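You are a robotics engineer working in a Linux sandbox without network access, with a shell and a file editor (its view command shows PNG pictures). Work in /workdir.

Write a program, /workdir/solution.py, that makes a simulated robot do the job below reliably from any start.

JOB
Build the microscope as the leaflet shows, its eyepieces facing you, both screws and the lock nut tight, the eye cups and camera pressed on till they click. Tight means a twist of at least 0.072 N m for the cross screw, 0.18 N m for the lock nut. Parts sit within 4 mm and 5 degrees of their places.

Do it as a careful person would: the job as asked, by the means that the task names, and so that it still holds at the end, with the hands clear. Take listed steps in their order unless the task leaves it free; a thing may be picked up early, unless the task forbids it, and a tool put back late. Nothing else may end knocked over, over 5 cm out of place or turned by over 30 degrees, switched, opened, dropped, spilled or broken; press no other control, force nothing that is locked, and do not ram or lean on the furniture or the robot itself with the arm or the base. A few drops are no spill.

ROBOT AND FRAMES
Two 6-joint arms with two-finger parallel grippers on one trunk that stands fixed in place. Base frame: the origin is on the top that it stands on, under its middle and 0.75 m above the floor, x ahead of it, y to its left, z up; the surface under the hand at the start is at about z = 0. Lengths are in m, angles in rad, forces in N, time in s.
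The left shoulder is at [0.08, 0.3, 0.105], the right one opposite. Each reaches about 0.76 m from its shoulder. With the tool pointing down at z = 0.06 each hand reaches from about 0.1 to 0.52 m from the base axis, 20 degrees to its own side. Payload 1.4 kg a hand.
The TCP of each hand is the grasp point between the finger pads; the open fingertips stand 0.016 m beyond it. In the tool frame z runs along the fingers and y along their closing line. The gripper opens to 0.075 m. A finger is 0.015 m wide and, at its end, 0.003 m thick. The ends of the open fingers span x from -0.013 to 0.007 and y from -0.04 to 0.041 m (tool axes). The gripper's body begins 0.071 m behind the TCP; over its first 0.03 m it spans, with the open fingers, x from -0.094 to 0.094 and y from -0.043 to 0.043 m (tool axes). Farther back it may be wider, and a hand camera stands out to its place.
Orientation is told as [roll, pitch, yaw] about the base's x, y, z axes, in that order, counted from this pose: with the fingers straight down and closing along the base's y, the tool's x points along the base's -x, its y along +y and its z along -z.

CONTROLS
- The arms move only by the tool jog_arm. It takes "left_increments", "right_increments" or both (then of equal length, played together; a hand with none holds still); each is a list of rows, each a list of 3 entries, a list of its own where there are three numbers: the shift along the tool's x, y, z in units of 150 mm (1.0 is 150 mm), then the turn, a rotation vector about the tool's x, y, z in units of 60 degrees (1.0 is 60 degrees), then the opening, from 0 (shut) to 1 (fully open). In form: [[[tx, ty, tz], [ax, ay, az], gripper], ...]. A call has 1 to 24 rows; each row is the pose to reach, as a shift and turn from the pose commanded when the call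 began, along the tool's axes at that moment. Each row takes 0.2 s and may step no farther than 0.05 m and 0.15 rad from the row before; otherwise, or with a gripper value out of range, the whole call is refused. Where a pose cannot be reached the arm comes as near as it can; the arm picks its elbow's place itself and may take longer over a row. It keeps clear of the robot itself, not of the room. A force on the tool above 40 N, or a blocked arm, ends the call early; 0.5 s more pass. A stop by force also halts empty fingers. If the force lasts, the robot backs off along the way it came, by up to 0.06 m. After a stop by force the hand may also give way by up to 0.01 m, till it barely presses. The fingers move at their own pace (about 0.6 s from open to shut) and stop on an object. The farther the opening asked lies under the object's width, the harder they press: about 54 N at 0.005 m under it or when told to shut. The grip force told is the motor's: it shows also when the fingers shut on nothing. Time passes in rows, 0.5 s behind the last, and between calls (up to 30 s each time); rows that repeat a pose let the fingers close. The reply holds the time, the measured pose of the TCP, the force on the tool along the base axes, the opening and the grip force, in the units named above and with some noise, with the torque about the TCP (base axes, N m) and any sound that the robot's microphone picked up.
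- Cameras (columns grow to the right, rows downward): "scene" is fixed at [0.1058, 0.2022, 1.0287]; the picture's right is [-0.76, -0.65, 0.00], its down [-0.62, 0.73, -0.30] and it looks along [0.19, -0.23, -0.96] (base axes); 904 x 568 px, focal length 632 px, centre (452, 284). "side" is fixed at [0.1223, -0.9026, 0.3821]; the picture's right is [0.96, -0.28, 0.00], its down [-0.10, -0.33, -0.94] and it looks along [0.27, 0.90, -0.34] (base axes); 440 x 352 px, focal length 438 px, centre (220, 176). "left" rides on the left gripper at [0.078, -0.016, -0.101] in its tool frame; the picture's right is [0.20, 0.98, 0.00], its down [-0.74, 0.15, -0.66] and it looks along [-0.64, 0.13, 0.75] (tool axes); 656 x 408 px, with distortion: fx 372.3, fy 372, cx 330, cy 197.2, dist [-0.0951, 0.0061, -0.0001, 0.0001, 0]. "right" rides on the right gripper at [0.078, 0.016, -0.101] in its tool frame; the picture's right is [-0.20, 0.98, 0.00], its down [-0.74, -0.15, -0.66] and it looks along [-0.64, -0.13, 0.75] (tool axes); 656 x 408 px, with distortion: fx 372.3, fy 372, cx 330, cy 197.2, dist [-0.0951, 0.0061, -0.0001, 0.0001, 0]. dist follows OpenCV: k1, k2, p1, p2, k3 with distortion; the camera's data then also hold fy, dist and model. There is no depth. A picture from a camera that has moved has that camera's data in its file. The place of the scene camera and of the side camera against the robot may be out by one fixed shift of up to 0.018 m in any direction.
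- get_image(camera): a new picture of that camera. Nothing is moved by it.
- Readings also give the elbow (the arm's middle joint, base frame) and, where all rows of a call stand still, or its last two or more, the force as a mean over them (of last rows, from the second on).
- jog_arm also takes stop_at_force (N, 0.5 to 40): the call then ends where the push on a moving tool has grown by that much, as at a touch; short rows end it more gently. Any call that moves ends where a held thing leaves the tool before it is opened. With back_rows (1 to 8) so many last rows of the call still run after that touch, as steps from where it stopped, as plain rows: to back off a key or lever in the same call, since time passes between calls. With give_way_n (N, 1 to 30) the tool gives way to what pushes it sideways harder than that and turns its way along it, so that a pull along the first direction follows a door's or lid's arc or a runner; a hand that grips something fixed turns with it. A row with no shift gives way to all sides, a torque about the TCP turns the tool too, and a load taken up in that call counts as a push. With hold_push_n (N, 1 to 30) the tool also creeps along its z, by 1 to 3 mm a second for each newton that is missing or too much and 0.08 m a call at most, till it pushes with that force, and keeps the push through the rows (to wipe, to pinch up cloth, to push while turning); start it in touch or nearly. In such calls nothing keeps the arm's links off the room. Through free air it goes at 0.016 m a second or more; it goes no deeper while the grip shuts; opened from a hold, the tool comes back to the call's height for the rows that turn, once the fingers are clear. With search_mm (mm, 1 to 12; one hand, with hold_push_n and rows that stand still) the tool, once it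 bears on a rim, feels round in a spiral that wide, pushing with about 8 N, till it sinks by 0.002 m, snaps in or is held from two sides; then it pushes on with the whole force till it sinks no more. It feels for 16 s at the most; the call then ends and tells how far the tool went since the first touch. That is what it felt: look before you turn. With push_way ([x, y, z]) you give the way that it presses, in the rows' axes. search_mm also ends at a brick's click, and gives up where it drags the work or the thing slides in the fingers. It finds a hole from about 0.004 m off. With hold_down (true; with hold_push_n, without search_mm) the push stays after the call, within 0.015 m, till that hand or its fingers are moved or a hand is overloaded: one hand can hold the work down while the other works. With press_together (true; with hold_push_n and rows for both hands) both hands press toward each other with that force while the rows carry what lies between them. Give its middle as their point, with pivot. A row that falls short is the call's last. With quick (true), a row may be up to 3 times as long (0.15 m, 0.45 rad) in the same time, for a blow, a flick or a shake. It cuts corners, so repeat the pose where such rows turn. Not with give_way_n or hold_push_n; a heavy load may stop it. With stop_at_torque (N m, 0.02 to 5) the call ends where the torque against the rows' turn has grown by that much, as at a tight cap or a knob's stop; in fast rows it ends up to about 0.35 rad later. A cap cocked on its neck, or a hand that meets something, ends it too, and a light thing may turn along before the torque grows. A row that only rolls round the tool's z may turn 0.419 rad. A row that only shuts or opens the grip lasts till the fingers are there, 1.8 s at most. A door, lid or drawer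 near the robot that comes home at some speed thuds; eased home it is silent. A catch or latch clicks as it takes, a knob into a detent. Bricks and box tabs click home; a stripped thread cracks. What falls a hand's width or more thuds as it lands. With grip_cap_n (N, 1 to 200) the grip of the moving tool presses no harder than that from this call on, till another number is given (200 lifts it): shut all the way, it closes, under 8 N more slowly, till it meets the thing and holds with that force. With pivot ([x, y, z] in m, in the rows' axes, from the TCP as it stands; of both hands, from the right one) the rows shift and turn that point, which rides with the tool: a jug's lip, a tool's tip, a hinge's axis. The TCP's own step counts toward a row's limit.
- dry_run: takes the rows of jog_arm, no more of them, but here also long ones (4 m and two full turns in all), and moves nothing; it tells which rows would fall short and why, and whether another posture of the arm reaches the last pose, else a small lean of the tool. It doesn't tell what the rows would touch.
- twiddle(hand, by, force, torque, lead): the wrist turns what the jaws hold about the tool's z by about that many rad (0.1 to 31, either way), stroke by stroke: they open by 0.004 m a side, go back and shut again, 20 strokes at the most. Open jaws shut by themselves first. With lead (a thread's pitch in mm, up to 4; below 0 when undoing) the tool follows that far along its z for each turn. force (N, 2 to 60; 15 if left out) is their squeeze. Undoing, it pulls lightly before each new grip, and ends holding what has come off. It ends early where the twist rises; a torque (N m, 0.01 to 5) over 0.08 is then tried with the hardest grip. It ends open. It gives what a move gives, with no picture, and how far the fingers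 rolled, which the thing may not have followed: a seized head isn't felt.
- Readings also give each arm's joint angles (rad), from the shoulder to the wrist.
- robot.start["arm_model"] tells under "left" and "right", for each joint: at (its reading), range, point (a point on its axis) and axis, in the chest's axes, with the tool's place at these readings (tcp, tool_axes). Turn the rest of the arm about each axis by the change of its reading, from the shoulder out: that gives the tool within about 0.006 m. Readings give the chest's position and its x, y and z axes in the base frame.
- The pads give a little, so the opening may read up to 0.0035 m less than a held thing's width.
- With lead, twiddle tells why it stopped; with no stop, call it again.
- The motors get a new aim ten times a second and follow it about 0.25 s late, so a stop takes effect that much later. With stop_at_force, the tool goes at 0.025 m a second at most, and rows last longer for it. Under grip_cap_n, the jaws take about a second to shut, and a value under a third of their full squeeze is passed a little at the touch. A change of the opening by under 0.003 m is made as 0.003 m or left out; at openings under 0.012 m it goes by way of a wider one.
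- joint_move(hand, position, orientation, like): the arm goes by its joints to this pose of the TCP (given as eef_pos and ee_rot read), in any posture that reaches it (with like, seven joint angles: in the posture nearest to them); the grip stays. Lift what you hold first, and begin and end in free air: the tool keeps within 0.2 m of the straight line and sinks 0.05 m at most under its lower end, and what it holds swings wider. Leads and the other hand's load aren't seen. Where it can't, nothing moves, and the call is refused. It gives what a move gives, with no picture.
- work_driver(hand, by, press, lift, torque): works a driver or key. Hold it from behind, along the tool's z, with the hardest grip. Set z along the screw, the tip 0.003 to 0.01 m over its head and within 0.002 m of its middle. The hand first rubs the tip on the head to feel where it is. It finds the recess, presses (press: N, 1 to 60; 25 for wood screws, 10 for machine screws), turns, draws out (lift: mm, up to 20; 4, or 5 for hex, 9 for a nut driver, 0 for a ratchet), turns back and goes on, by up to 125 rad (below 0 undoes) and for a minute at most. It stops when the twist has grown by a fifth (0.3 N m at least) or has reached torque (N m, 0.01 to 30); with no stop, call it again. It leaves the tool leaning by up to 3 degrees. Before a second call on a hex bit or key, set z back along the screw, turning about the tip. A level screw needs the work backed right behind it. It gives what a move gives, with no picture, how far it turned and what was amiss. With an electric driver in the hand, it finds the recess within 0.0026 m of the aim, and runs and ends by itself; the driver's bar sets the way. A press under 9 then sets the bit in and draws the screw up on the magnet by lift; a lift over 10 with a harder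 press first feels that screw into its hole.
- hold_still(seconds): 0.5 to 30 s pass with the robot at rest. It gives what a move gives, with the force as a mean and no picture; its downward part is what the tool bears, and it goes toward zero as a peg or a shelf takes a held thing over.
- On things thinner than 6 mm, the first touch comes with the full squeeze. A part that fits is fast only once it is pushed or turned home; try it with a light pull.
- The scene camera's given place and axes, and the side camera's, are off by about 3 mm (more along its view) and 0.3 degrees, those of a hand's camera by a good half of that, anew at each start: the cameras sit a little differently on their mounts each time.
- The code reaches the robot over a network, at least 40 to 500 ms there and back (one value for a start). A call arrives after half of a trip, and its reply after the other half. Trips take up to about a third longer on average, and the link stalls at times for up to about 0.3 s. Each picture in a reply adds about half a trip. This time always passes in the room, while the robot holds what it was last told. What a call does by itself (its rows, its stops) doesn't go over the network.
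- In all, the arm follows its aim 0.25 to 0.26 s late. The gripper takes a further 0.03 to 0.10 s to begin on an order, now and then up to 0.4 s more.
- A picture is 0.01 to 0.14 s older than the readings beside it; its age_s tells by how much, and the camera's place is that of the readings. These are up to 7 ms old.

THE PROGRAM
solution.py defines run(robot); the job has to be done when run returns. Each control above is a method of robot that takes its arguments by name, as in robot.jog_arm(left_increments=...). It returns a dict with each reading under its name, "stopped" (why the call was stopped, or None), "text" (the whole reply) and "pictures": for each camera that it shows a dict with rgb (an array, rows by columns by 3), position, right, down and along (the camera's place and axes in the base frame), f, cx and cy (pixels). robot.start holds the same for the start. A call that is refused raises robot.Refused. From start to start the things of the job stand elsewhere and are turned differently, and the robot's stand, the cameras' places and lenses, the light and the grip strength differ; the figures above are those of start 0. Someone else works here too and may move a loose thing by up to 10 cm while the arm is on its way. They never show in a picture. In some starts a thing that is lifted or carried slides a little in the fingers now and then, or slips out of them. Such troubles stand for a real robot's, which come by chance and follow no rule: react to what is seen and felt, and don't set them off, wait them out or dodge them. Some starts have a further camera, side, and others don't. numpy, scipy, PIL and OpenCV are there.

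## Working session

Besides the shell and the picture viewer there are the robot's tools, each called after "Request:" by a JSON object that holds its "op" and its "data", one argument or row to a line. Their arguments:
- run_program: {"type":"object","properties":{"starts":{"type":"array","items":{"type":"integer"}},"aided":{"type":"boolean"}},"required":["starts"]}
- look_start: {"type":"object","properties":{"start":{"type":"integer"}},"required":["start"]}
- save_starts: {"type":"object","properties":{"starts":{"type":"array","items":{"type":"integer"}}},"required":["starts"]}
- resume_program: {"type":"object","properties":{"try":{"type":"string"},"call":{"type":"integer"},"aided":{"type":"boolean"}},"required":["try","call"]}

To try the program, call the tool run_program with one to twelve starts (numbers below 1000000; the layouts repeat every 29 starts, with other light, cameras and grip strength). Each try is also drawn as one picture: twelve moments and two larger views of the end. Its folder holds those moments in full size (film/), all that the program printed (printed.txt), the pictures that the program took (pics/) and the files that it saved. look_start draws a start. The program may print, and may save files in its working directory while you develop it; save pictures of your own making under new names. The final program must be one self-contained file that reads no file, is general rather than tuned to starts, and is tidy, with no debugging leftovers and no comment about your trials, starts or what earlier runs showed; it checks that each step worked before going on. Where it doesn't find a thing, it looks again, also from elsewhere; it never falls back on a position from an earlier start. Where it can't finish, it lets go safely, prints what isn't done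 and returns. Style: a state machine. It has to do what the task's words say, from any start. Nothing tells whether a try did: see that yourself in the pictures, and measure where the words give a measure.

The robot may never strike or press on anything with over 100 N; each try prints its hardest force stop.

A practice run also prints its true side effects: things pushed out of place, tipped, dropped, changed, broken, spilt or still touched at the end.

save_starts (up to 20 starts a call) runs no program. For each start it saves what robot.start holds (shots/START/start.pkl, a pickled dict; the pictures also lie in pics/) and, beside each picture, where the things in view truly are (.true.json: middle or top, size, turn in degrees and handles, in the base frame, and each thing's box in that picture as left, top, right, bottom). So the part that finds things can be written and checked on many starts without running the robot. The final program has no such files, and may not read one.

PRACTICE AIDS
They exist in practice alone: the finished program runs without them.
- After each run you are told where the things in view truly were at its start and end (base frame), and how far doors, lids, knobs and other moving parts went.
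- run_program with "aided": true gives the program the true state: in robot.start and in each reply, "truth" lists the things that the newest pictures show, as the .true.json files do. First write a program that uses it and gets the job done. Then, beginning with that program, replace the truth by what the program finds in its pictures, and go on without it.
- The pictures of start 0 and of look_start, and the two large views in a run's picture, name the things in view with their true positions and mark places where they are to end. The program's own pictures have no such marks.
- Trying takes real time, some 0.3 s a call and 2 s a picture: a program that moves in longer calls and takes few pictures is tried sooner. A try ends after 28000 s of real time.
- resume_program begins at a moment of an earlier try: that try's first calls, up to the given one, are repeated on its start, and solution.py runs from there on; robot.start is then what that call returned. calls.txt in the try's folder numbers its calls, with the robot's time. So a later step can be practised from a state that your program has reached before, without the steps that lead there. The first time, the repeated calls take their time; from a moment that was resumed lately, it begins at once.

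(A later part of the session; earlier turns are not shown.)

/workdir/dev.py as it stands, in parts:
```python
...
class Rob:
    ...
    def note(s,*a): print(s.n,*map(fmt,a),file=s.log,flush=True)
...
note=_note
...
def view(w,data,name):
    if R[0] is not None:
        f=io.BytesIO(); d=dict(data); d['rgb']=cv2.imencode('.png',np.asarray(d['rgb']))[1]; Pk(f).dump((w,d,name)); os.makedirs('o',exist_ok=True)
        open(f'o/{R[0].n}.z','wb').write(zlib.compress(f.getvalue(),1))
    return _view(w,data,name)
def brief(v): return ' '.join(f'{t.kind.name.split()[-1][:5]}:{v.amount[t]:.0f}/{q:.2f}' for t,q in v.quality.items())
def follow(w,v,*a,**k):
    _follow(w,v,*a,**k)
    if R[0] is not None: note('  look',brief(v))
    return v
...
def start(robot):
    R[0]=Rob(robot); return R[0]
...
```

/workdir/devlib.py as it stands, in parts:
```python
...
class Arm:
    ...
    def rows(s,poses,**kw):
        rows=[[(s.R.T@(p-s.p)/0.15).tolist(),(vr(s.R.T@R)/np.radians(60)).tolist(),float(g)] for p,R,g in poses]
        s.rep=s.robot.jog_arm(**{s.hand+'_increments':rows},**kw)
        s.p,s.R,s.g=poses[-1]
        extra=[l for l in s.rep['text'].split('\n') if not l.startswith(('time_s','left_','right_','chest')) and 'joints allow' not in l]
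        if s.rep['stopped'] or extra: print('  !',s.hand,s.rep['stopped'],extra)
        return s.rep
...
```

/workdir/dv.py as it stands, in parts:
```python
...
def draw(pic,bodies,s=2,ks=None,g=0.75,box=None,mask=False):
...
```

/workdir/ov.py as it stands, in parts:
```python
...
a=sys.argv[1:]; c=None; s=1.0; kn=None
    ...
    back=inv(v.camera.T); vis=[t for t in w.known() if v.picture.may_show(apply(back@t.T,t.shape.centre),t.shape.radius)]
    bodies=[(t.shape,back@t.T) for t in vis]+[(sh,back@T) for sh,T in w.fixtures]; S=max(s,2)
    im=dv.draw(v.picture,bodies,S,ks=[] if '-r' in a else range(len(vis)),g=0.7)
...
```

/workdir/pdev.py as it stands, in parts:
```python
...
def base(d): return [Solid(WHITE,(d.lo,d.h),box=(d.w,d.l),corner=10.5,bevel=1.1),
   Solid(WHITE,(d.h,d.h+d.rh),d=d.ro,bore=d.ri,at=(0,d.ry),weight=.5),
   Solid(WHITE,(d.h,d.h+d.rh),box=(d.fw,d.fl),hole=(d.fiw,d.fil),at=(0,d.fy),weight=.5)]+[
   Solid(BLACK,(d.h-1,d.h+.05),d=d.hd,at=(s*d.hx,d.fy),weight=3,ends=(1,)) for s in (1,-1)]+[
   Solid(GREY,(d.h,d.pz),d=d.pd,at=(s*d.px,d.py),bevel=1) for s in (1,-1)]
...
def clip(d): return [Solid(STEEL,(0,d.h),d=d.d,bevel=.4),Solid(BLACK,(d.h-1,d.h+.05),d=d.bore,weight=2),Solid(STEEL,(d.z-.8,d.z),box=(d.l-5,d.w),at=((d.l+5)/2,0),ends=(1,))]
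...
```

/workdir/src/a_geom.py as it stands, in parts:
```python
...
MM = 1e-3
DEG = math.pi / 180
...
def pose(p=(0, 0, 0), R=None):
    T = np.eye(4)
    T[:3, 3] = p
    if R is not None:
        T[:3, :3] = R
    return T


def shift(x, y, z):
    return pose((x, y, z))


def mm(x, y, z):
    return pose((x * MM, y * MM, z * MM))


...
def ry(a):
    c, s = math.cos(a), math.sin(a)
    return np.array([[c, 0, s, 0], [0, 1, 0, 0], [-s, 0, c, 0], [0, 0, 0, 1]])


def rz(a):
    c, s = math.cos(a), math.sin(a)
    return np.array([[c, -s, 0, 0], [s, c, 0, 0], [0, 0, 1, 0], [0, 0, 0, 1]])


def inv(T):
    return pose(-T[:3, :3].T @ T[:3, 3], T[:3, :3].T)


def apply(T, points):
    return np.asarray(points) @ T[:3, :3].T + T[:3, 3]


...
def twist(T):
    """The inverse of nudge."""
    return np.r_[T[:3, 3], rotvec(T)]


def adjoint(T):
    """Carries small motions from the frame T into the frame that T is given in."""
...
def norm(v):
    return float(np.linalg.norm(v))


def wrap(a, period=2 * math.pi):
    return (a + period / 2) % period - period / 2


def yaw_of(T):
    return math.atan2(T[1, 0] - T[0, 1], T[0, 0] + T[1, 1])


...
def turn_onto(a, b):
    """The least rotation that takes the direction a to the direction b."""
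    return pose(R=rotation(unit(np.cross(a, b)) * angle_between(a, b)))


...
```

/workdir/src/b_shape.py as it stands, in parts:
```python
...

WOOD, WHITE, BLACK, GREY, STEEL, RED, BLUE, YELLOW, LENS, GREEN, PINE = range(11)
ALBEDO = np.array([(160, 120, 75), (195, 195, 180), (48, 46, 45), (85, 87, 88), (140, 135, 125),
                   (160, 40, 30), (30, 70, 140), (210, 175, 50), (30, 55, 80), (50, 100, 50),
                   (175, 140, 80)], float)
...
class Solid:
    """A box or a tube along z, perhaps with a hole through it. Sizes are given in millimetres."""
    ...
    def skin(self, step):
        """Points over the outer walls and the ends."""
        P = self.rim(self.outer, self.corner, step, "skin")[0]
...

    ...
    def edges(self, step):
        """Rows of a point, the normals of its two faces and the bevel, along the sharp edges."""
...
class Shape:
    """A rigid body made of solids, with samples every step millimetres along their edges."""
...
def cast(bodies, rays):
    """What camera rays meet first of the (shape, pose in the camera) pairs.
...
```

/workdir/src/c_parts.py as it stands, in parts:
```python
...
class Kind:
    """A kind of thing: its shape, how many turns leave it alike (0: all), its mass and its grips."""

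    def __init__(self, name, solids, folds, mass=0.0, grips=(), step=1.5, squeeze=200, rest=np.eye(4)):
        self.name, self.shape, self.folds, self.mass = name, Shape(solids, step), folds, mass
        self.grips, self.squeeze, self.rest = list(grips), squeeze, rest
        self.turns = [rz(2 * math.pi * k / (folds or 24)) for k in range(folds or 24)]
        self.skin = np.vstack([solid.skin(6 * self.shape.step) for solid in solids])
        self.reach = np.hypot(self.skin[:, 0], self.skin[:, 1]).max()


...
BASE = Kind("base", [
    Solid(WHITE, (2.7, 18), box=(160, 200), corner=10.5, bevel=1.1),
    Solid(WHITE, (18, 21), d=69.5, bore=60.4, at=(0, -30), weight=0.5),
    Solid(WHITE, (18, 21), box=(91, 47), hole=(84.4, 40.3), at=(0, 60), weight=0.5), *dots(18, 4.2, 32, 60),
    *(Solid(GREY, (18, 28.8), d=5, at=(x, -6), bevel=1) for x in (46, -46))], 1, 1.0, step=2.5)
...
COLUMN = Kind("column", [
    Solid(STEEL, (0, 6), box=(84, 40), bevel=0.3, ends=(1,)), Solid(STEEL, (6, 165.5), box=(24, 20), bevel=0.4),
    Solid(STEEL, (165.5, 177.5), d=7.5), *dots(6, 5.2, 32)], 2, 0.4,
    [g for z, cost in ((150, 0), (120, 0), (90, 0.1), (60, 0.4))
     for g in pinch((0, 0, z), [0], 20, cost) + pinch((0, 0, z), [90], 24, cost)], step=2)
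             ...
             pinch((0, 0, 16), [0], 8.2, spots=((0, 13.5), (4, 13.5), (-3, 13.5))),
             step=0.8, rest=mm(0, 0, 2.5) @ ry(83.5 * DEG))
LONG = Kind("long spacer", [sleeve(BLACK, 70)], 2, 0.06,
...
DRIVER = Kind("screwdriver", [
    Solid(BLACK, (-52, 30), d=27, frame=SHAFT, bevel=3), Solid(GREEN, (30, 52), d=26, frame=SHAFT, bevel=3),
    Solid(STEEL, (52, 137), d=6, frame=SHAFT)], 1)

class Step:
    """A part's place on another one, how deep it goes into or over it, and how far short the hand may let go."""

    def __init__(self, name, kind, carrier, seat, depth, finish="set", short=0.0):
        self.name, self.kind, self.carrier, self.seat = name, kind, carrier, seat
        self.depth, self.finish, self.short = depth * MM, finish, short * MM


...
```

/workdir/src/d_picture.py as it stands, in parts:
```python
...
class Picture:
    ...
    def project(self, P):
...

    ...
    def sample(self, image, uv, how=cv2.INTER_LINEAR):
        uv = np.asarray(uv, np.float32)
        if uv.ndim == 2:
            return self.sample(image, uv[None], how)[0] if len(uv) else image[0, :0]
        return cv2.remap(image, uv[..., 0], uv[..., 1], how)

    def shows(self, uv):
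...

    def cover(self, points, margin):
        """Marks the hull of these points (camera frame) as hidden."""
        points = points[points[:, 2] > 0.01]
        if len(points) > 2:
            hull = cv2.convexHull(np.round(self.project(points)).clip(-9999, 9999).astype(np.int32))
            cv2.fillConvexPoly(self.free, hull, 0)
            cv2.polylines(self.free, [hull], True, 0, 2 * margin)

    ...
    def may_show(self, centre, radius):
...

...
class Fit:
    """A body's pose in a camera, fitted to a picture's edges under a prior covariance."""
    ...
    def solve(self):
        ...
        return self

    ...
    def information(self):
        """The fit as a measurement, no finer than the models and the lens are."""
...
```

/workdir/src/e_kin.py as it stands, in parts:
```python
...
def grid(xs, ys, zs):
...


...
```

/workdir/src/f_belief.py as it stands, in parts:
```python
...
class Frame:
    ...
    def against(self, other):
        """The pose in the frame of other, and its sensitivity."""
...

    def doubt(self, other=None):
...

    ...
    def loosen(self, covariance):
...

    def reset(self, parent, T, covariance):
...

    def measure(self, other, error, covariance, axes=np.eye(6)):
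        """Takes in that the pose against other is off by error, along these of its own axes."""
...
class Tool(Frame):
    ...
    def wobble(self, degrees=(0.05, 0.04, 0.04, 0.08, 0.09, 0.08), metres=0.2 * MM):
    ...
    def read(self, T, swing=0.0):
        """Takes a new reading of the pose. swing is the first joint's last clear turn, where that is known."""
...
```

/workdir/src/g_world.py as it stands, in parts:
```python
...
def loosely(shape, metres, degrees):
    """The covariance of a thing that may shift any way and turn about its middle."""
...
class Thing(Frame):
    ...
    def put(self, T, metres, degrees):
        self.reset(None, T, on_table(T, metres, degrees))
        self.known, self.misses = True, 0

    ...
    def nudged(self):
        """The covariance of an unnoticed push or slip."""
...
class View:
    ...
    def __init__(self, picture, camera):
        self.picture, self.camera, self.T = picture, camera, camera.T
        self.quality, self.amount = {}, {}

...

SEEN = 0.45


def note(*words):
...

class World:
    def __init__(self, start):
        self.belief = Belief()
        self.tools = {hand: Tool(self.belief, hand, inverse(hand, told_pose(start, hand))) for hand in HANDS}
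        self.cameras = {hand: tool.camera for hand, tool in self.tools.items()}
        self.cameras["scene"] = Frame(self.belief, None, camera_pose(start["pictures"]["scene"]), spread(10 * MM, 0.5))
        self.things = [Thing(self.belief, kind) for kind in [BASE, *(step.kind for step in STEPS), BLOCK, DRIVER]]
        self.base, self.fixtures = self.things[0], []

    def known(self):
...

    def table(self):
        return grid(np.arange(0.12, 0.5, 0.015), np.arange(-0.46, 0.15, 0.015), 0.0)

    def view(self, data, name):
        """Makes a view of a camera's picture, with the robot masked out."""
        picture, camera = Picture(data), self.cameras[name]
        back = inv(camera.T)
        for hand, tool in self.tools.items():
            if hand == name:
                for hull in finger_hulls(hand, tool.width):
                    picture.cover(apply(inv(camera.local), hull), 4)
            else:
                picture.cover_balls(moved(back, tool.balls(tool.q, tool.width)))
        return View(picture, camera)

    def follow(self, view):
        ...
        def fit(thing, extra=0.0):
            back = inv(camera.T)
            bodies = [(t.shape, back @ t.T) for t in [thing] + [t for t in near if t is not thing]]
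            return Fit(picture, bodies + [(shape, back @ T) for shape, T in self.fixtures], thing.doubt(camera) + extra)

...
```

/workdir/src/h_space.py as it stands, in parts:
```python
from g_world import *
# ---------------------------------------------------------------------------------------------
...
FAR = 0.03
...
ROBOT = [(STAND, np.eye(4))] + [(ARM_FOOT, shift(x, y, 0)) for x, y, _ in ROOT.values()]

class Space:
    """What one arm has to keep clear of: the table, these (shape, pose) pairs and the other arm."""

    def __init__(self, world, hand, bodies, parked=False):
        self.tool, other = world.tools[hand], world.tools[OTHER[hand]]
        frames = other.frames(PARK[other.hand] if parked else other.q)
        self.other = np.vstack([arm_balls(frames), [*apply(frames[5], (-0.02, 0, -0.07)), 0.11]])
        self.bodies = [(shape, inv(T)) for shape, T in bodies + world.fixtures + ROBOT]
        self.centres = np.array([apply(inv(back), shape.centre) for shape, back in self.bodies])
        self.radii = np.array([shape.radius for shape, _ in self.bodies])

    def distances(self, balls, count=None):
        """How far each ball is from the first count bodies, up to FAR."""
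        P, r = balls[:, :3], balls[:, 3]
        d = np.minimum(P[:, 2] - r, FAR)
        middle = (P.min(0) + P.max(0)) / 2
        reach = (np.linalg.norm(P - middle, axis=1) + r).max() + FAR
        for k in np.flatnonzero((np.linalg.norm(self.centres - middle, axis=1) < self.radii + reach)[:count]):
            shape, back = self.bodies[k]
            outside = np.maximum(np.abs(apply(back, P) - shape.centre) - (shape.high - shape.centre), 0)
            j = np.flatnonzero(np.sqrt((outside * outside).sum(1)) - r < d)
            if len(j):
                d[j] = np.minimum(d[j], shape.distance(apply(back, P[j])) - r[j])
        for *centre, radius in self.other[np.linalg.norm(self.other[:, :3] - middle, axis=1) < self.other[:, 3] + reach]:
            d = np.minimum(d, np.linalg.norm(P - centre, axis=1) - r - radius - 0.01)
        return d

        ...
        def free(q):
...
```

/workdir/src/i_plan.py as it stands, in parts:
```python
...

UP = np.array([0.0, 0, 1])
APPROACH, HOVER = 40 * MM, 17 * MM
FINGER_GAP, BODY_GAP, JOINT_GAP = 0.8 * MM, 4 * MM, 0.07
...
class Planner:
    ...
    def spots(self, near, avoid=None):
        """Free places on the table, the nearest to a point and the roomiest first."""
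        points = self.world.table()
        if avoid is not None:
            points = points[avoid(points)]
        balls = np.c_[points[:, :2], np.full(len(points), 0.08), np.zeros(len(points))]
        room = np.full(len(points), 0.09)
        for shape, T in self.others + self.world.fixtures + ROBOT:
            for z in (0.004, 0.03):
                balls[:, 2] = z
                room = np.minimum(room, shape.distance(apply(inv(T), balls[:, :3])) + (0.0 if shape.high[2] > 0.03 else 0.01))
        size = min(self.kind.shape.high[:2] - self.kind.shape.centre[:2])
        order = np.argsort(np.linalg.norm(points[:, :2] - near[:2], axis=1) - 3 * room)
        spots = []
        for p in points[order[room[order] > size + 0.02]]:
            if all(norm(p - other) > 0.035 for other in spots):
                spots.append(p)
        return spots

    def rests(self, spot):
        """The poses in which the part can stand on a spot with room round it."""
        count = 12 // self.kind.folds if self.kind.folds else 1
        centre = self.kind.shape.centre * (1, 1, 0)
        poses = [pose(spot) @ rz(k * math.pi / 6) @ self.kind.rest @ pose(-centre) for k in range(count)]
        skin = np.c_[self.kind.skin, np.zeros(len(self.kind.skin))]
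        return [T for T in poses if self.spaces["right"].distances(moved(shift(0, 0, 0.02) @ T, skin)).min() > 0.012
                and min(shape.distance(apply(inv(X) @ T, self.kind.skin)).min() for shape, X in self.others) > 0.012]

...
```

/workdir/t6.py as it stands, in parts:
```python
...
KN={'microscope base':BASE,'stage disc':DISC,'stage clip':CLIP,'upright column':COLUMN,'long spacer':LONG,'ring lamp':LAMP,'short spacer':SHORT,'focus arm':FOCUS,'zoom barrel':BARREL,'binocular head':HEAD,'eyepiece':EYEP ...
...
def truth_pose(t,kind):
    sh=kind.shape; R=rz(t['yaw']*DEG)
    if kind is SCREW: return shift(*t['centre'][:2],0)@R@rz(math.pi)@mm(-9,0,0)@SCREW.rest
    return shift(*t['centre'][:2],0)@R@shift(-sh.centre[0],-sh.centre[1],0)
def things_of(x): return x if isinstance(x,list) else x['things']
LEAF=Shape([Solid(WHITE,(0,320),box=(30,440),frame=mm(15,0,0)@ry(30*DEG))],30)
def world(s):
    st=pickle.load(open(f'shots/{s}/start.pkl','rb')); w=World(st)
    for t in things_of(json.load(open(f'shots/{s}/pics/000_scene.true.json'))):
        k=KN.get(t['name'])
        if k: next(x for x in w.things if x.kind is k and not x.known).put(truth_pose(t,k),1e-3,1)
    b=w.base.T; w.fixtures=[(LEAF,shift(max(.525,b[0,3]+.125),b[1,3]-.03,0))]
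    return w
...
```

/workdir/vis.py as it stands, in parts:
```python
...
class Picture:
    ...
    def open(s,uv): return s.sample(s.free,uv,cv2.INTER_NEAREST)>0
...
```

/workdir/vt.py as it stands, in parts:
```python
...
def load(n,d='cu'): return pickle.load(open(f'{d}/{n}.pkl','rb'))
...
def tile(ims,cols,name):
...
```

```bash
cd /workdir; python3 - <<'E'
def sub(f,a,b,n=1):
    s=open(f).read(); assert a in s,(f,a); open(f,'w').write(s.replace(a,b,n))
f='src/c_parts.py'
s=open(f).read(); a=s.index('SHAFT = '); b=s.index('\n\nclass Step')
s=s[:a]+'''LEAFLET = Kind("leaflet", [Solid(PAPER, (0, 297), box=(2, 420), frame=ry(30 * DEG)),
                           Solid(PAPER, (0, 1.5), box=(150, 420), at=(80, 0), weight=0)], 1, step=6)
STAND = Shape([Solid(BLACK, (0, 40), d=120), Solid(BLACK, (0, 900), d=50)], 50)
ARM_FOOT = Shape([Solid(BLACK, (0, 22), box=(80, 204)), Solid(BLACK, (0, 150), d=110)], 50)
'''+s[b:]
open(f,'w').write(s)
f='src/b_shape.py'
sub(f,'LENS, GREEN, PINE = range(11)','LENS, PAPER, PINE = range(11)')
sub(f,'(50, 100, 50)','(185, 180, 165)')
f='src/h_space.py'
sub(f,'from g_world import *','from h_find import *')
s=open(f).read(); a=s.index('STAND = '); b=s.index('\n\nclass Space'); open(f,'w').write(s[:a]+s[b:])
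sub(f,'bodies + world.fixtures + ROBOT','bodies + ROBOT')
sub(f,'''        frames = other.frames(''','''        self.table = world.table
        frames = other.frames(''')
sub(f,'''        d = np.minimum(P[:, 2] - r, FAR)
''','''        d = np.minimum(self.table.distances(P) - r, FAR)
''')
f='src/i_plan.py'
sub(f,'self.others + self.world.fixtures + ROBOT','self.others + ROBOT')
sub(f,'''        points = self.world.table()
''','''        size = min(self.kind.shape.high[:2] - self.kind.shape.centre[:2])
        points = self.world.table.clear_points(size + 0.015)
''')
sub(f,'''        size = min(self.kind.shape.high[:2] - self.kind.shape.centre[:2])
        order''','''        order''')
f='src/g_world.py'
sub(f,'''class World:''','''class Table:
    """A map of where the table has been seen bare, and where something unknown lies on it."""

    CELL, CORNER, SIZE, CLUTTER = 5 * MM, np.array([-0.06, -0.86]), (150, 300), 0.025

    def __init__(self):
        self.points = np.c_[np.indices(self.SIZE).reshape(2, -1).T * self.CELL + self.CORNER, np.zeros(np.prod(self.SIZE))]
        self.bare, self.taken = np.zeros(self.SIZE, bool), np.zeros(self.SIZE, bool)
        self.room = np.ones(self.SIZE)

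    def spacing(self, mask):
        return cv2.distanceTransform(mask.astype(np.uint8), cv2.DIST_L2, 5).clip(0, 200) * self.CELL

    def mark(self, bare, taken):
        self.bare |= bare.reshape(self.SIZE)
        self.taken |= taken.reshape(self.SIZE)
        self.room = self.spacing(self.bare | ~self.taken)

    def distances(self, points):
        """How far points are from the table and from the unknown things on it."""
        i, j = np.clip(np.round((points[:, :2] - self.CORNER) / self.CELL).astype(int), 0, np.array(self.SIZE) - 1).T
        return np.minimum(points[:, 2], np.hypot(self.room[i, j], np.maximum(points[:, 2] - self.CLUTTER, 0)))

    def clear_points(self, radius):
        x, y, _ = self.points.T
        return self.points[(self.spacing(self.bare).ravel() > radius) & (x > 0.05) & (x < 0.62)][::3]


class World:''')
sub(f,'BLOCK, DRIVER]]','BLOCK, LEAFLET, LEAFLET]]')
sub(f,'self.base, self.fixtures = self.things[0], []','self.base, self.table = self.things[0], Table()')
sub(f,'''    def table(self):
        return grid(np.arange(0.12, 0.5, 0.015), np.arange(-0.46, 0.15, 0.015), 0.0)

''','')
sub(f,'bodies + [(shape, back @ T) for shape, T in self.fixtures]','bodies + [(shape, back @ T) for shape, T in ROBOT]')
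sub(f,'SEEN = 0.45\n','SEEN = 0.45\nROBOT = [(STAND, np.eye(4))] + [(ARM_FOOT, shift(x, y, 0)) for x, y, _ in ROOT.values()]\n')
f='src/d_picture.py'
sub(f,'''        if uv.ndim == 2:
            return self.sample(image, uv[None], how)[0] if len(uv) else image[0, :0]
''','''        if uv.ndim == 2:
            pieces = [self.sample(image, uv[None, k:k + 30000], how)[0] for k in range(0, len(uv), 30000)]
            return np.concatenate(pieces) if pieces else image[0, :0]
''')
sub('t6.py',"    b=w.base.T; w.fixtures=[(LEAF,shift(max(.525,b[0,3]+.125),b[1,3]-.03,0))]","    b=w.base.T; w.things[-1].put(shift(max(.525,b[0,3]+.125),b[1,3]-.02,0),5e-3,1)")
E
cat > src/h_find.py <<'E'
from g_world import *
# ---------------------------------------------------------------------------------------------
# Finding things in a picture: patches that aren't table are compared with each kind's looks.

# For each colour, the least and most brightness and paleness of a top, then of a wall.
# Both are reckoned against the table: paleness 0 is its hue, 1 is grey, and more is bluish.
LOOKS = {WHITE: (-0.4, 9, 0.5, 1.6, -1.0, 9, -0.2, 1.6), BLACK: (-9, -0.25, 0.0, 1.75, -9, -0.45, -0.5, 1.75),
         GREY: (-0.8, 0.25, 0.4, 1.7, -9, 0.0, -0.3, 1.7), STEEL: (-0.8, 9, 0.35, 1.7, -1.1, 9, -0.4, 1.7),
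         BLUE: (-9, 9, 1.75, 99, -9, 9, 1.3, 99), LENS: (-9, 9, 1.0, 99, -9, 9, 0.5, 99),
         RED: (-9, 9, -99, 99, -9, 9, -99, 99), YELLOW: (-0.6, 9, -99, 0.5, -9, 9, -99, 0.5),
         PAPER: (-1.5, 9, 0.3, 9, -1.5, 9, 0.3, 9), PINE: (-0.5, 9, -0.9, 0.35, -1.2, 9, -0.9, 0.35)}
AROUND = 2 * WOOD


class Search:
    """What a view shows besides the known things."""

    def __init__(self, world, view):
        self.world, self.view, self.picture = world, view, view.picture
        self.open = self.picture.free.copy()
        self.back = inv(view.camera.T)
        self.bodies = [(shape, self.back @ T) for shape, T in ROBOT]
        for shape, T in self.bodies + [(t.shape, self.back @ t.T) for t in view.amount if t.known]:
            self.explain(shape, T)
        self.maps = self.classify()

    def explain(self, shape, T):
        for solid in shape.solids:
            points = apply(T, solid.skin(max(min(solid.outer), solid.height / 4) / 2))
            self.picture.cover(points, 3, self.open)

    def on_table(self, uv, z=0.0):
        T = inv(self.back)
        rays = self.picture.rays(uv) @ T[:3, :3].T
        return T[:3, 3] + rays * ((z - T[2, 3]) / np.minimum(rays[:, 2:], -1e-3))

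    def classify(self):
        """For each colour and side, a map of how much each pixel speaks for it; None with no table in view."""
        g = np.log(self.picture.image + 10)
        light, red, yellow = g.mean(-1), g[..., 0] - g[..., 1], g[..., 1] - g[..., 2]
        uv = np.argwhere(self.open[::4, ::4])[:, ::-1] * 4
        x, y, _ = self.on_table(uv).T
        u, v = uv[(x > -0.03) & (x < 0.6) & (y > -0.7) & (y < 0.6)].T
        warm = (red[v, u] > 0.08) & (red[v, u] < 0.42) & (yellow[v, u] > 0.22) & (yellow[v, u] < 0.55)
        if warm.sum() < 300:
            return None
        u, v = u[warm], v[warm]
        red, yellow = red - np.median(red[v, u]), yellow - np.median(yellow[v, u])
        pale = -(0.18 * red + 0.25 * yellow) / 0.095
        hue = (np.abs(pale) < 0.35) & (red < 0.15)
        share = (hue & (light > np.median(light[v, u]) - 0.7)).astype(np.float32)
        light = light - (cv2.blur(light * share, (101, 101)) + 0.02 * np.median(light[v, u])) / (cv2.blur(share, (101, 101)) + 0.02)
        self.wood = hue & (light > -0.6)
        maps = np.zeros((2 * len(ALBEDO), *light.shape), np.float32)
        maps[AROUND] = np.where(self.wood, 1, -1) * self.open
        for colour, limits in LOOKS.items():
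            for side, (dark, bright, least, most) in enumerate((limits[:4], limits[4:])):
                fits = (light > dark) & (light < bright) & (pale > least) & (pale < most) & ((red > 0.2) == (colour == RED))
                maps[2 * colour + side] = np.where(fits, np.where(self.wood, 0.3, 1), -1) * self.open
        return maps

    def pattern(self, shape, T, count):
        """Points over a body as the camera sees it and on the table round it, with the map for each."""
        uv = self.picture.project(apply(self.back @ T, shape.rows[:, :3]))
        low, high = np.clip([uv.min(0), uv.max(0)], -60, np.array(self.open.shape[::-1]) + 60)
        step = max(math.sqrt(np.prod(high - low) / count), 1.0)
        rim = math.ceil(2.5 / step)
        us, vs = (np.arange(a - (rim + 1) * step, b + (rim + 2) * step, step) for a, b in zip(low, high))
        uv = grid(us, vs, 0)[:, :2]
        rays = self.picture.rays(uv)
        depth, what = cast([(shape, self.back @ T)], rays)
        inside = (what[:, 0] == 0).reshape(len(vs), len(us)).astype(np.uint8)
        near, far = (cv2.dilate(inside, np.ones((2 * k + 1,) * 2, np.uint8)).ravel() > 0 for k in (rim - 1, rim))
        around, inside = self.on_table(uv[far & ~near]), inside.ravel() > 0
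        around = around[around[:, 0] < 0.67]
        points = np.vstack([apply(inv(self.back), rays[inside] * depth[inside, None]), around])
        return points, np.r_[2 * what[inside, 3] + (what[inside, 2] > 0), np.full(len(around), AROUND)].astype(int)

    def likeness(self, shape, T, shifts=np.zeros((1, 3)), count=900):
        """How well the colours in and round a body agree with the picture, under each shift."""
        points, labels = self.pattern(shape, T, count)
        uv = self.picture.project(apply(self.back, points + shifts[:, None]))
        u, v = np.moveaxis(np.clip(np.round(uv).astype(int), 0, np.array(self.open.shape[::-1]) - 1), -1, 0)
        votes, least = self.maps[labels, v, u] * self.open[v, u], 0.3 if shape is LEAFLET.shape else 0.75
        inner, outer = (votes[:, part].sum(1) / np.maximum(self.open[v, u][:, part].sum(1), least * part.sum() + 1)
                        for part in (labels != AROUND, labels == AROUND))
        return 0.6 * inner + 0.4 * outer

    def guess(self, kind, middle, reach, rests, yaws):
        """The pose near a point at which the colours agree best, and how well."""
        steps = np.linspace(-reach, reach, 11)
        shifts, best = grid(steps, steps, 0.0), (-1.0, None)
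        for rest in rests:
            lying = rest[2, 2] < 0.9
            for yaw in yaws or np.arange(0, 360 // (1 if lying else kind.folds or 360), 15):
                T = rz(yaw * DEG) @ rest
                T = shift(*(middle - apply(T, kind.shape.centre))[:2], 0) @ T
                scores = self.likeness(kind.shape, T, shifts, 150)
                best = max(best, (scores.max(), pose(shifts[scores.argmax()]) @ T), key=lambda b: b[0])
        return best

    def patches(self):
        """The middle, width and mean votes of each patch that is neither table nor known."""
        mask = cv2.morphologyEx((self.open & ~self.wood).astype(np.uint8), cv2.MORPH_CLOSE, np.ones((3, 3), np.uint8))
        count, labels, stats, middles = cv2.connectedComponentsWithStats(mask)
        for k in sorted(range(1, count), key=lambda k: -stats[k, 4]):
            x, y, w, h, area = stats[k]
            place = self.on_table(middles[k][None])[0]
            scale = apply(self.back, place)[2] / self.picture.f[0]
            if area > 5 and -0.03 < place[0] < 0.75 and -0.9 < place[1] < 0.5 and 0 < scale < 3 * MM:
                own = labels[y:y + h, x:x + w] == k
                if self.open[y:y + h, x:x + w][own].mean() > 0.7:
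                    yield middles[k], math.sqrt(area) * scale, (self.maps[:, y:y + h, x:x + w][:, own] > 0).mean(1)

    def confirm(self, kind, T, metres, degrees):
        """Fits a guess to the edges. Gives its worth and pose."""
        if not (kind.folds or T[2, 2] < 0.9):
            degrees = 0.1
        A = adjoint(inv(T) @ self.view.camera.T)
        prior = on_table(T, metres, degrees) + A @ self.view.camera.doubt() @ A.T
        others = [(t.shape, self.back @ t.T) for t in self.view.amount if t.known]
        fit = Fit(self.picture, [(kind.shape, self.back @ T)] + others + self.bodies, prior)
        if fit.amount < 5 or fit.solve().quality < SEEN:
            return 0.0, T
        T = inv(self.back) @ fit.T
        return fit.quality + self.likeness(kind.shape, T)[0], T

    def adopt(self, thing, T):
        """Takes a thing to be at rest at about T, and lets this view place it."""
        rest = min(thing.kind.rests, key=lambda rest: norm(rest[2] - T[2]))
        level = turn_onto(T[:3, :3] @ rest[2, :3], UP) @ pose(R=T[:3, :3])
        middle = apply(T, thing.shape.centre)
        eye = self.view.camera.T[:3, 3]
        height = apply(rest, thing.shape.centre)[2]
        middle = eye + (middle - eye) * (height - eye[2]) / (middle[2] - eye[2])
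        thing.put(pose(middle) @ level @ pose(-thing.shape.centre), 0.03, 20)
        camera = self.view.camera
        error = twist(inv(inv(camera.T) @ thing.T) @ self.back @ T)
        thing.measure(camera, error, loosely(thing.shape, 0.004 * norm(middle - eye), 2))
        self.world.observe(self.view, thing)
        self.explain(thing.shape, self.back @ T)

    def run(self, fallen=False):
        """Looks for the things that aren't known. With fallen, also for such as lie on their sides."""
        if self.maps is None:
            return
        for thing in self.world.things[-2:]:
            if not thing.known:
                guesses = [self.guess(LEAFLET, (0.6, y, 0), 0.06, LEAFLET.rests, (-8, 0, 8)) for y in np.arange(-0.6, 0.7, 0.12)]
                score, T = max(guesses, key=lambda g: g[0])
                worth, T = self.confirm(LEAFLET, T, 8 * MM, 3) if score > 0.5 else (0, T)
                note("   leaflet", score, worth, T[:2, 3], yaw_of(T) / DEG)
                if worth < 1.2:
                    break
                self.adopt(thing, T)
        for middle, size, votes in self.patches():
            wanted = {t.kind: t for t in self.world.things[:-2] if not t.known}
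            guesses = []
            for kind in wanted:
                if kind.sizes[0] < size < kind.sizes[1] and max(votes[2 * kind.colour:2 * kind.colour + 2]) > 0.25:
                    rests = kind.rests if fallen else kind.rests[:1]
                    place = self.on_table(middle[None], apply(rests[0], kind.shape.centre)[2] if kind is not COLUMN else 0)[0]
                    reach = 0.4 * kind.shape.radius + 2 * MM
                    guesses.append((*self.guess(kind, place, reach, rests, None), kind, reach))
            found = [(*self.confirm(kind, T, reach / 8 + MM, 6), kind)
                     for score, T, kind, reach in sorted(guesses, key=lambda g: -g[0])[:3] if score > 0.35]
            worth, T, kind = max(found, key=lambda f: f[0], default=(0, None, None))
            if found:
                note("   patch", middle.round(), size * 1000, *["%s %.2f" % (f[2].name, f[0]) for f in found])
            if worth > 1.2:
                self.adopt(wanted[kind], T)
        self.chart()

    def chart(self):
        table = self.world.table
        seen = apply(self.back, table.points)
        uv = self.picture.project(seen)
        near = (seen[:, 2] > 0.05) & (np.hypot(seen[:, 0], seen[:, 1]) < 1.3 * seen[:, 2])
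        wood, taken = (near & (self.picture.sample(self.open & mask, uv, cv2.INTER_NEAREST) > 0) for mask in (self.wood, ~self.wood))
        table.mark(wood, taken)
E
python3 - <<'E'
def sub(f,a,b,n=1):
    s=open(f).read(); assert a in s,(f,a); open(f,'w').write(s.replace(a,b,n))
f='/workdir/src/d_picture.py'
sub(f,'''    def cover(self, points, margin):
        """Marks the hull of these points (camera frame) as hidden."""
''','''    def cover(self, points, margin, mask):
        """Clears the hull of these points (camera frame) in a mask."""
''')
sub(f,'cv2.fillConvexPoly(self.free, hull, 0)','cv2.fillConvexPoly(mask, hull, 0)')
sub(f,'cv2.polylines(self.free,','cv2.polylines(mask,')
f='/workdir/src/g_world.py'
sub(f,'hull), 4)','hull), 4, picture.free)')
s=open(f).read(); a=s.index('    def follow(')
s=s[:a]+'''    def fit(self, view, thing, extra=0.0):
        back = inv(view.camera.T)
        bodies = [(t.shape, t.T) for t in [thing] + [t for t in view.amount if t is not thing and t.known]] + ROBOT
        return Fit(view.picture, [(shape, back @ T) for shape, T in bodies], thing.doubt(view.camera) + extra)

    def observe(self, view, thing):
        """Fits a thing to a view and corrects the belief by it."""
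        best, tool = self.fit(view, thing), view.camera.parent
        view.amount[thing] = best.amount
        if best.amount < 6:
            return
        if best.solve().quality < 0.7 and best.amount > 15:
            wide = self.fit(view, thing, thing.nudged()).solve()
            if wide.quality > max(best.quality + 0.15, 0.55):
                note("  nudged", thing.kind.name, best.quality, wide.quality, wide.x)
                thing.loosen(thing.nudged())
                if tool and not any(view.shows(t) and t.parent is not tool for t in view.quality):
                    tool.loosen(6 * tool.wobble())
                best = wide
        view.quality[thing] = best.quality if best.misfit < 40 else 0.0
        if view.shows(thing):
            self.belief.observe(thing.against(view.camera)[1], *best.information())

    def follow(self, view):
        """Fits the known things to a view, the plainest first."""
        back = inv(view.camera.T)
        view.amount = {t: 0.0 for t in self.known() if view.picture.may_show(apply(back @ t.T, t.shape.centre), t.shape.radius)}
        amounts = {t: self.fit(view, t).amount * {BASE: 3, LEAFLET: 0.01}.get(t.kind, 1) for t in view.amount}
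        for thing in sorted(amounts, key=lambda t: -amounts[t]):
            self.observe(view, thing)
        return view
'''
open(f,'w').write(s)
sub(f,'self.picture, self.camera, self.T = picture, camera, camera.T','self.picture, self.camera = picture, camera')
sub(f,'''        self.reset(None, T, on_table(T, metres, degrees))''','''        self.reset(None, T, on_table(T, metres, degrees if self.kind.folds or T[2, 2] < 0.9 else 0.1))''')
f='/workdir/src/c_parts.py'
sub(f,'step=1.5, squeeze=200, rest=np.eye(4)):','step=1.5, squeeze=200, rests=(np.eye(4),)):')
sub(f,'self.grips, self.squeeze, self.rest = list(grips), squeeze, rest','self.grips, self.squeeze, self.rests, self.colour = list(grips), squeeze, rests, solids[0].colour')
sub(f,'rest=mm(0, 0, 2.5) @ ry(83.5 * DEG))','rests=[mm(0, 0, 2.5) @ ry(83.5 * DEG)])')
sub(f,'''        self.reach = np.hypot(self.skin[:, 0], self.skin[:, 1]).max()
''','''        self.sizes = np.array([0.12 if self.colour in (STEEL, PINE) else 0.55, 2.0]) * self.shape.radius
''')
sub(f,'DOWN = ','UP = np.array([0.0, 0, 1])\nDOWN = ')
sub('/workdir/src/i_plan.py','UP = np.array([0.0, 0, 1])\n','')
sub('/workdir/src/i_plan.py','self.kind.rest @','self.kind.rests[0] @')
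sub('/workdir/t6.py','SCREW.rest','SCREW.rests[0]')
sub('/workdir/ov.py','+[(sh,back@T) for sh,T in w.fixtures]','')
E
cat > t16.py <<'E'
# detection in the saved scene pictures
from dev import *
import g_world,h_find
V='-v' in sys.argv
if not V: g_world.note=h_find.note=lambda *a:0
from vt import tile
ims=[]
for s in [int(a) for a in sys.argv[1:] if a.isdigit()]:
    st=pickle.load(open(f'shots/{s}/start.pkl','rb')); w=World(st); t0=time.time(); v=w.view(st['pictures']['scene'],'scene'); S=Search(w,v); S.run(); t0=time.time()-t0
    tr=things_of(json.load(open(f'shots/{s}/pics/000_scene.true.json'))); off=np.zeros(2); out=[]; used=set()
    mid=lambda t:apply(t.T,t.shape.centre)[:2]
    if w.base.known: off=np.array(tr[0]['centre'][:2])-mid(w.base)
    for t in tr:
        k=KN.get(t['name'])
        if not k: continue
        m=[x for x in w.known() if x.kind is k and norm(mid(x)+off-t['centre'][:2])<.02]
        if m:
            used.add(m[0]); e=wrap(yaw_of(m[0].T)-t['yaw']*DEG,2*math.pi/(k.folds or 1))/DEG
            if k.folds and abs(e)>5: out.append(f'YAW:{k.name}{e:.0f}')
        elif 'box' in t:
            b=t['box']; out.append(f"miss:{k.name.split()[-1]}({v.picture.free[max(b[1],0):b[3]+1,max(b[0],0):b[2]+1].mean():.1f})")
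    print(s,f'{t0:.1f}s',*out,'| extra:',*[x.kind.name.split()[-1] for x in w.known() if x not in used])
    back=inv(v.camera.T); im=dv.draw(v.picture,[(t.shape,back@t.T) for t in w.known()],1.5); m=cv2.resize(((S.open>0)&~S.wood).astype(np.uint8),im.shape[1::-1])>0; im[m]=im[m]//2+np.array([0,110,110],np.uint8); ims.append(im)
if V: tile(ims,1,'v/a.png')
E
python3 t16.py 1 -v
```

```text
   leaflet 0.8657 1.606 [0.543 -0.402] 0.6892
   leaflet 0.7037 1.784 [0.547 0.367] 0.002383
   patch [503 306] 189.5 base 1.56 column 0.00
   patch [396 334] 84.38 ring lamp 1.61 column 0.00
   patch [226 339] 60.06 column 1.60 focus arm 0.00 binocular head 0.00
   patch [560 411] 53.67 stage disc 1.96 long spacer 0.00 camera tube 0.00
   patch [528 475] 48.53 long spacer 1.95 camera tube 0.00 eyepiece 0.75
   patch [589 172] 55.38 camera 1.50
   patch [295 381] 40.73 short spacer 1.91
   patch [577 344] 32.45 lock nut 1.93 eyepiece 1.33 camera tube 0.00
   patch [561 227] 36.3 eye cup 1.75
   patch [544 194] 30.42 eyepiece 1.67 camera tube 1.16 wooden block 0.00
   patch [283 516] 21.88 wooden block 0.00 stage clip 0.00
   patch [257 492] 21.18 screw 0.00 stage clip 0.00
   patch [312 542] 20.09 screw 0.83 stage clip 0.00
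   patch [602 224] 26.24 camera tube 1.54 stage clip 0.64 eyepiece 0.93
   patch [349 297] 19.32 screw 1.40 stage clip 0.00
   patch [186 562] 13.71 screw 0.00
   patch [151 468] 12.52 screw 1.65 stage clip 0.00
   patch [343 563] 9.804 stage clip 0.00
   patch [621 282] 11.54 wooden block 1.12
   patch [408 247] 4.928 stage clip 0.00
   patch [395 259] 4.292 stage clip 0.00
   patch [422 234] 4.081 stage clip 0.00
1 3.6s miss:clip(0.0) miss:arm(1.0) miss:barrel(1.0) miss:head(1.0) miss:screw(1.0) miss:screw(0.0) | extra: screw screw nut cup camera leaflet leaflet
```

```bash
cd /workdir; ls; wc -l src/*.py
```

```text
__pycache__
b0.pkl
b1.pkl
ba_14_0.pkl
ba_14_5.pkl
cu
dev.py
devlib.py
dims.json
dv.py
exp1.py
f1.py
f2.py
f3.py
f4.py
f5.py
fitdev.py
ov.py
pdev.py
pics
runs
shots
solution.py
src
start0
t1.py
t10.py
t11.py
t12.py
t13.py
t14.py
t15.py
t16.py
t2.py
t3.py
t4.py
t5.py
t6.py
t7.py
t8.py
t9.py
tab.py
v
views.pkl
vis.py
vt.py
  124 src/a_geom.py
  185 src/b_shape.py
  142 src/c_parts.py
  209 src/d_picture.py
  125 src/e_kin.py
  179 src/f_belief.py
  147 src/g_world.py
  180 src/h_find.py
   88 src/h_space.py
  133 src/i_plan.py
  122 src/j_arm.py
  148 src/k_hands.py
 1782 total
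```

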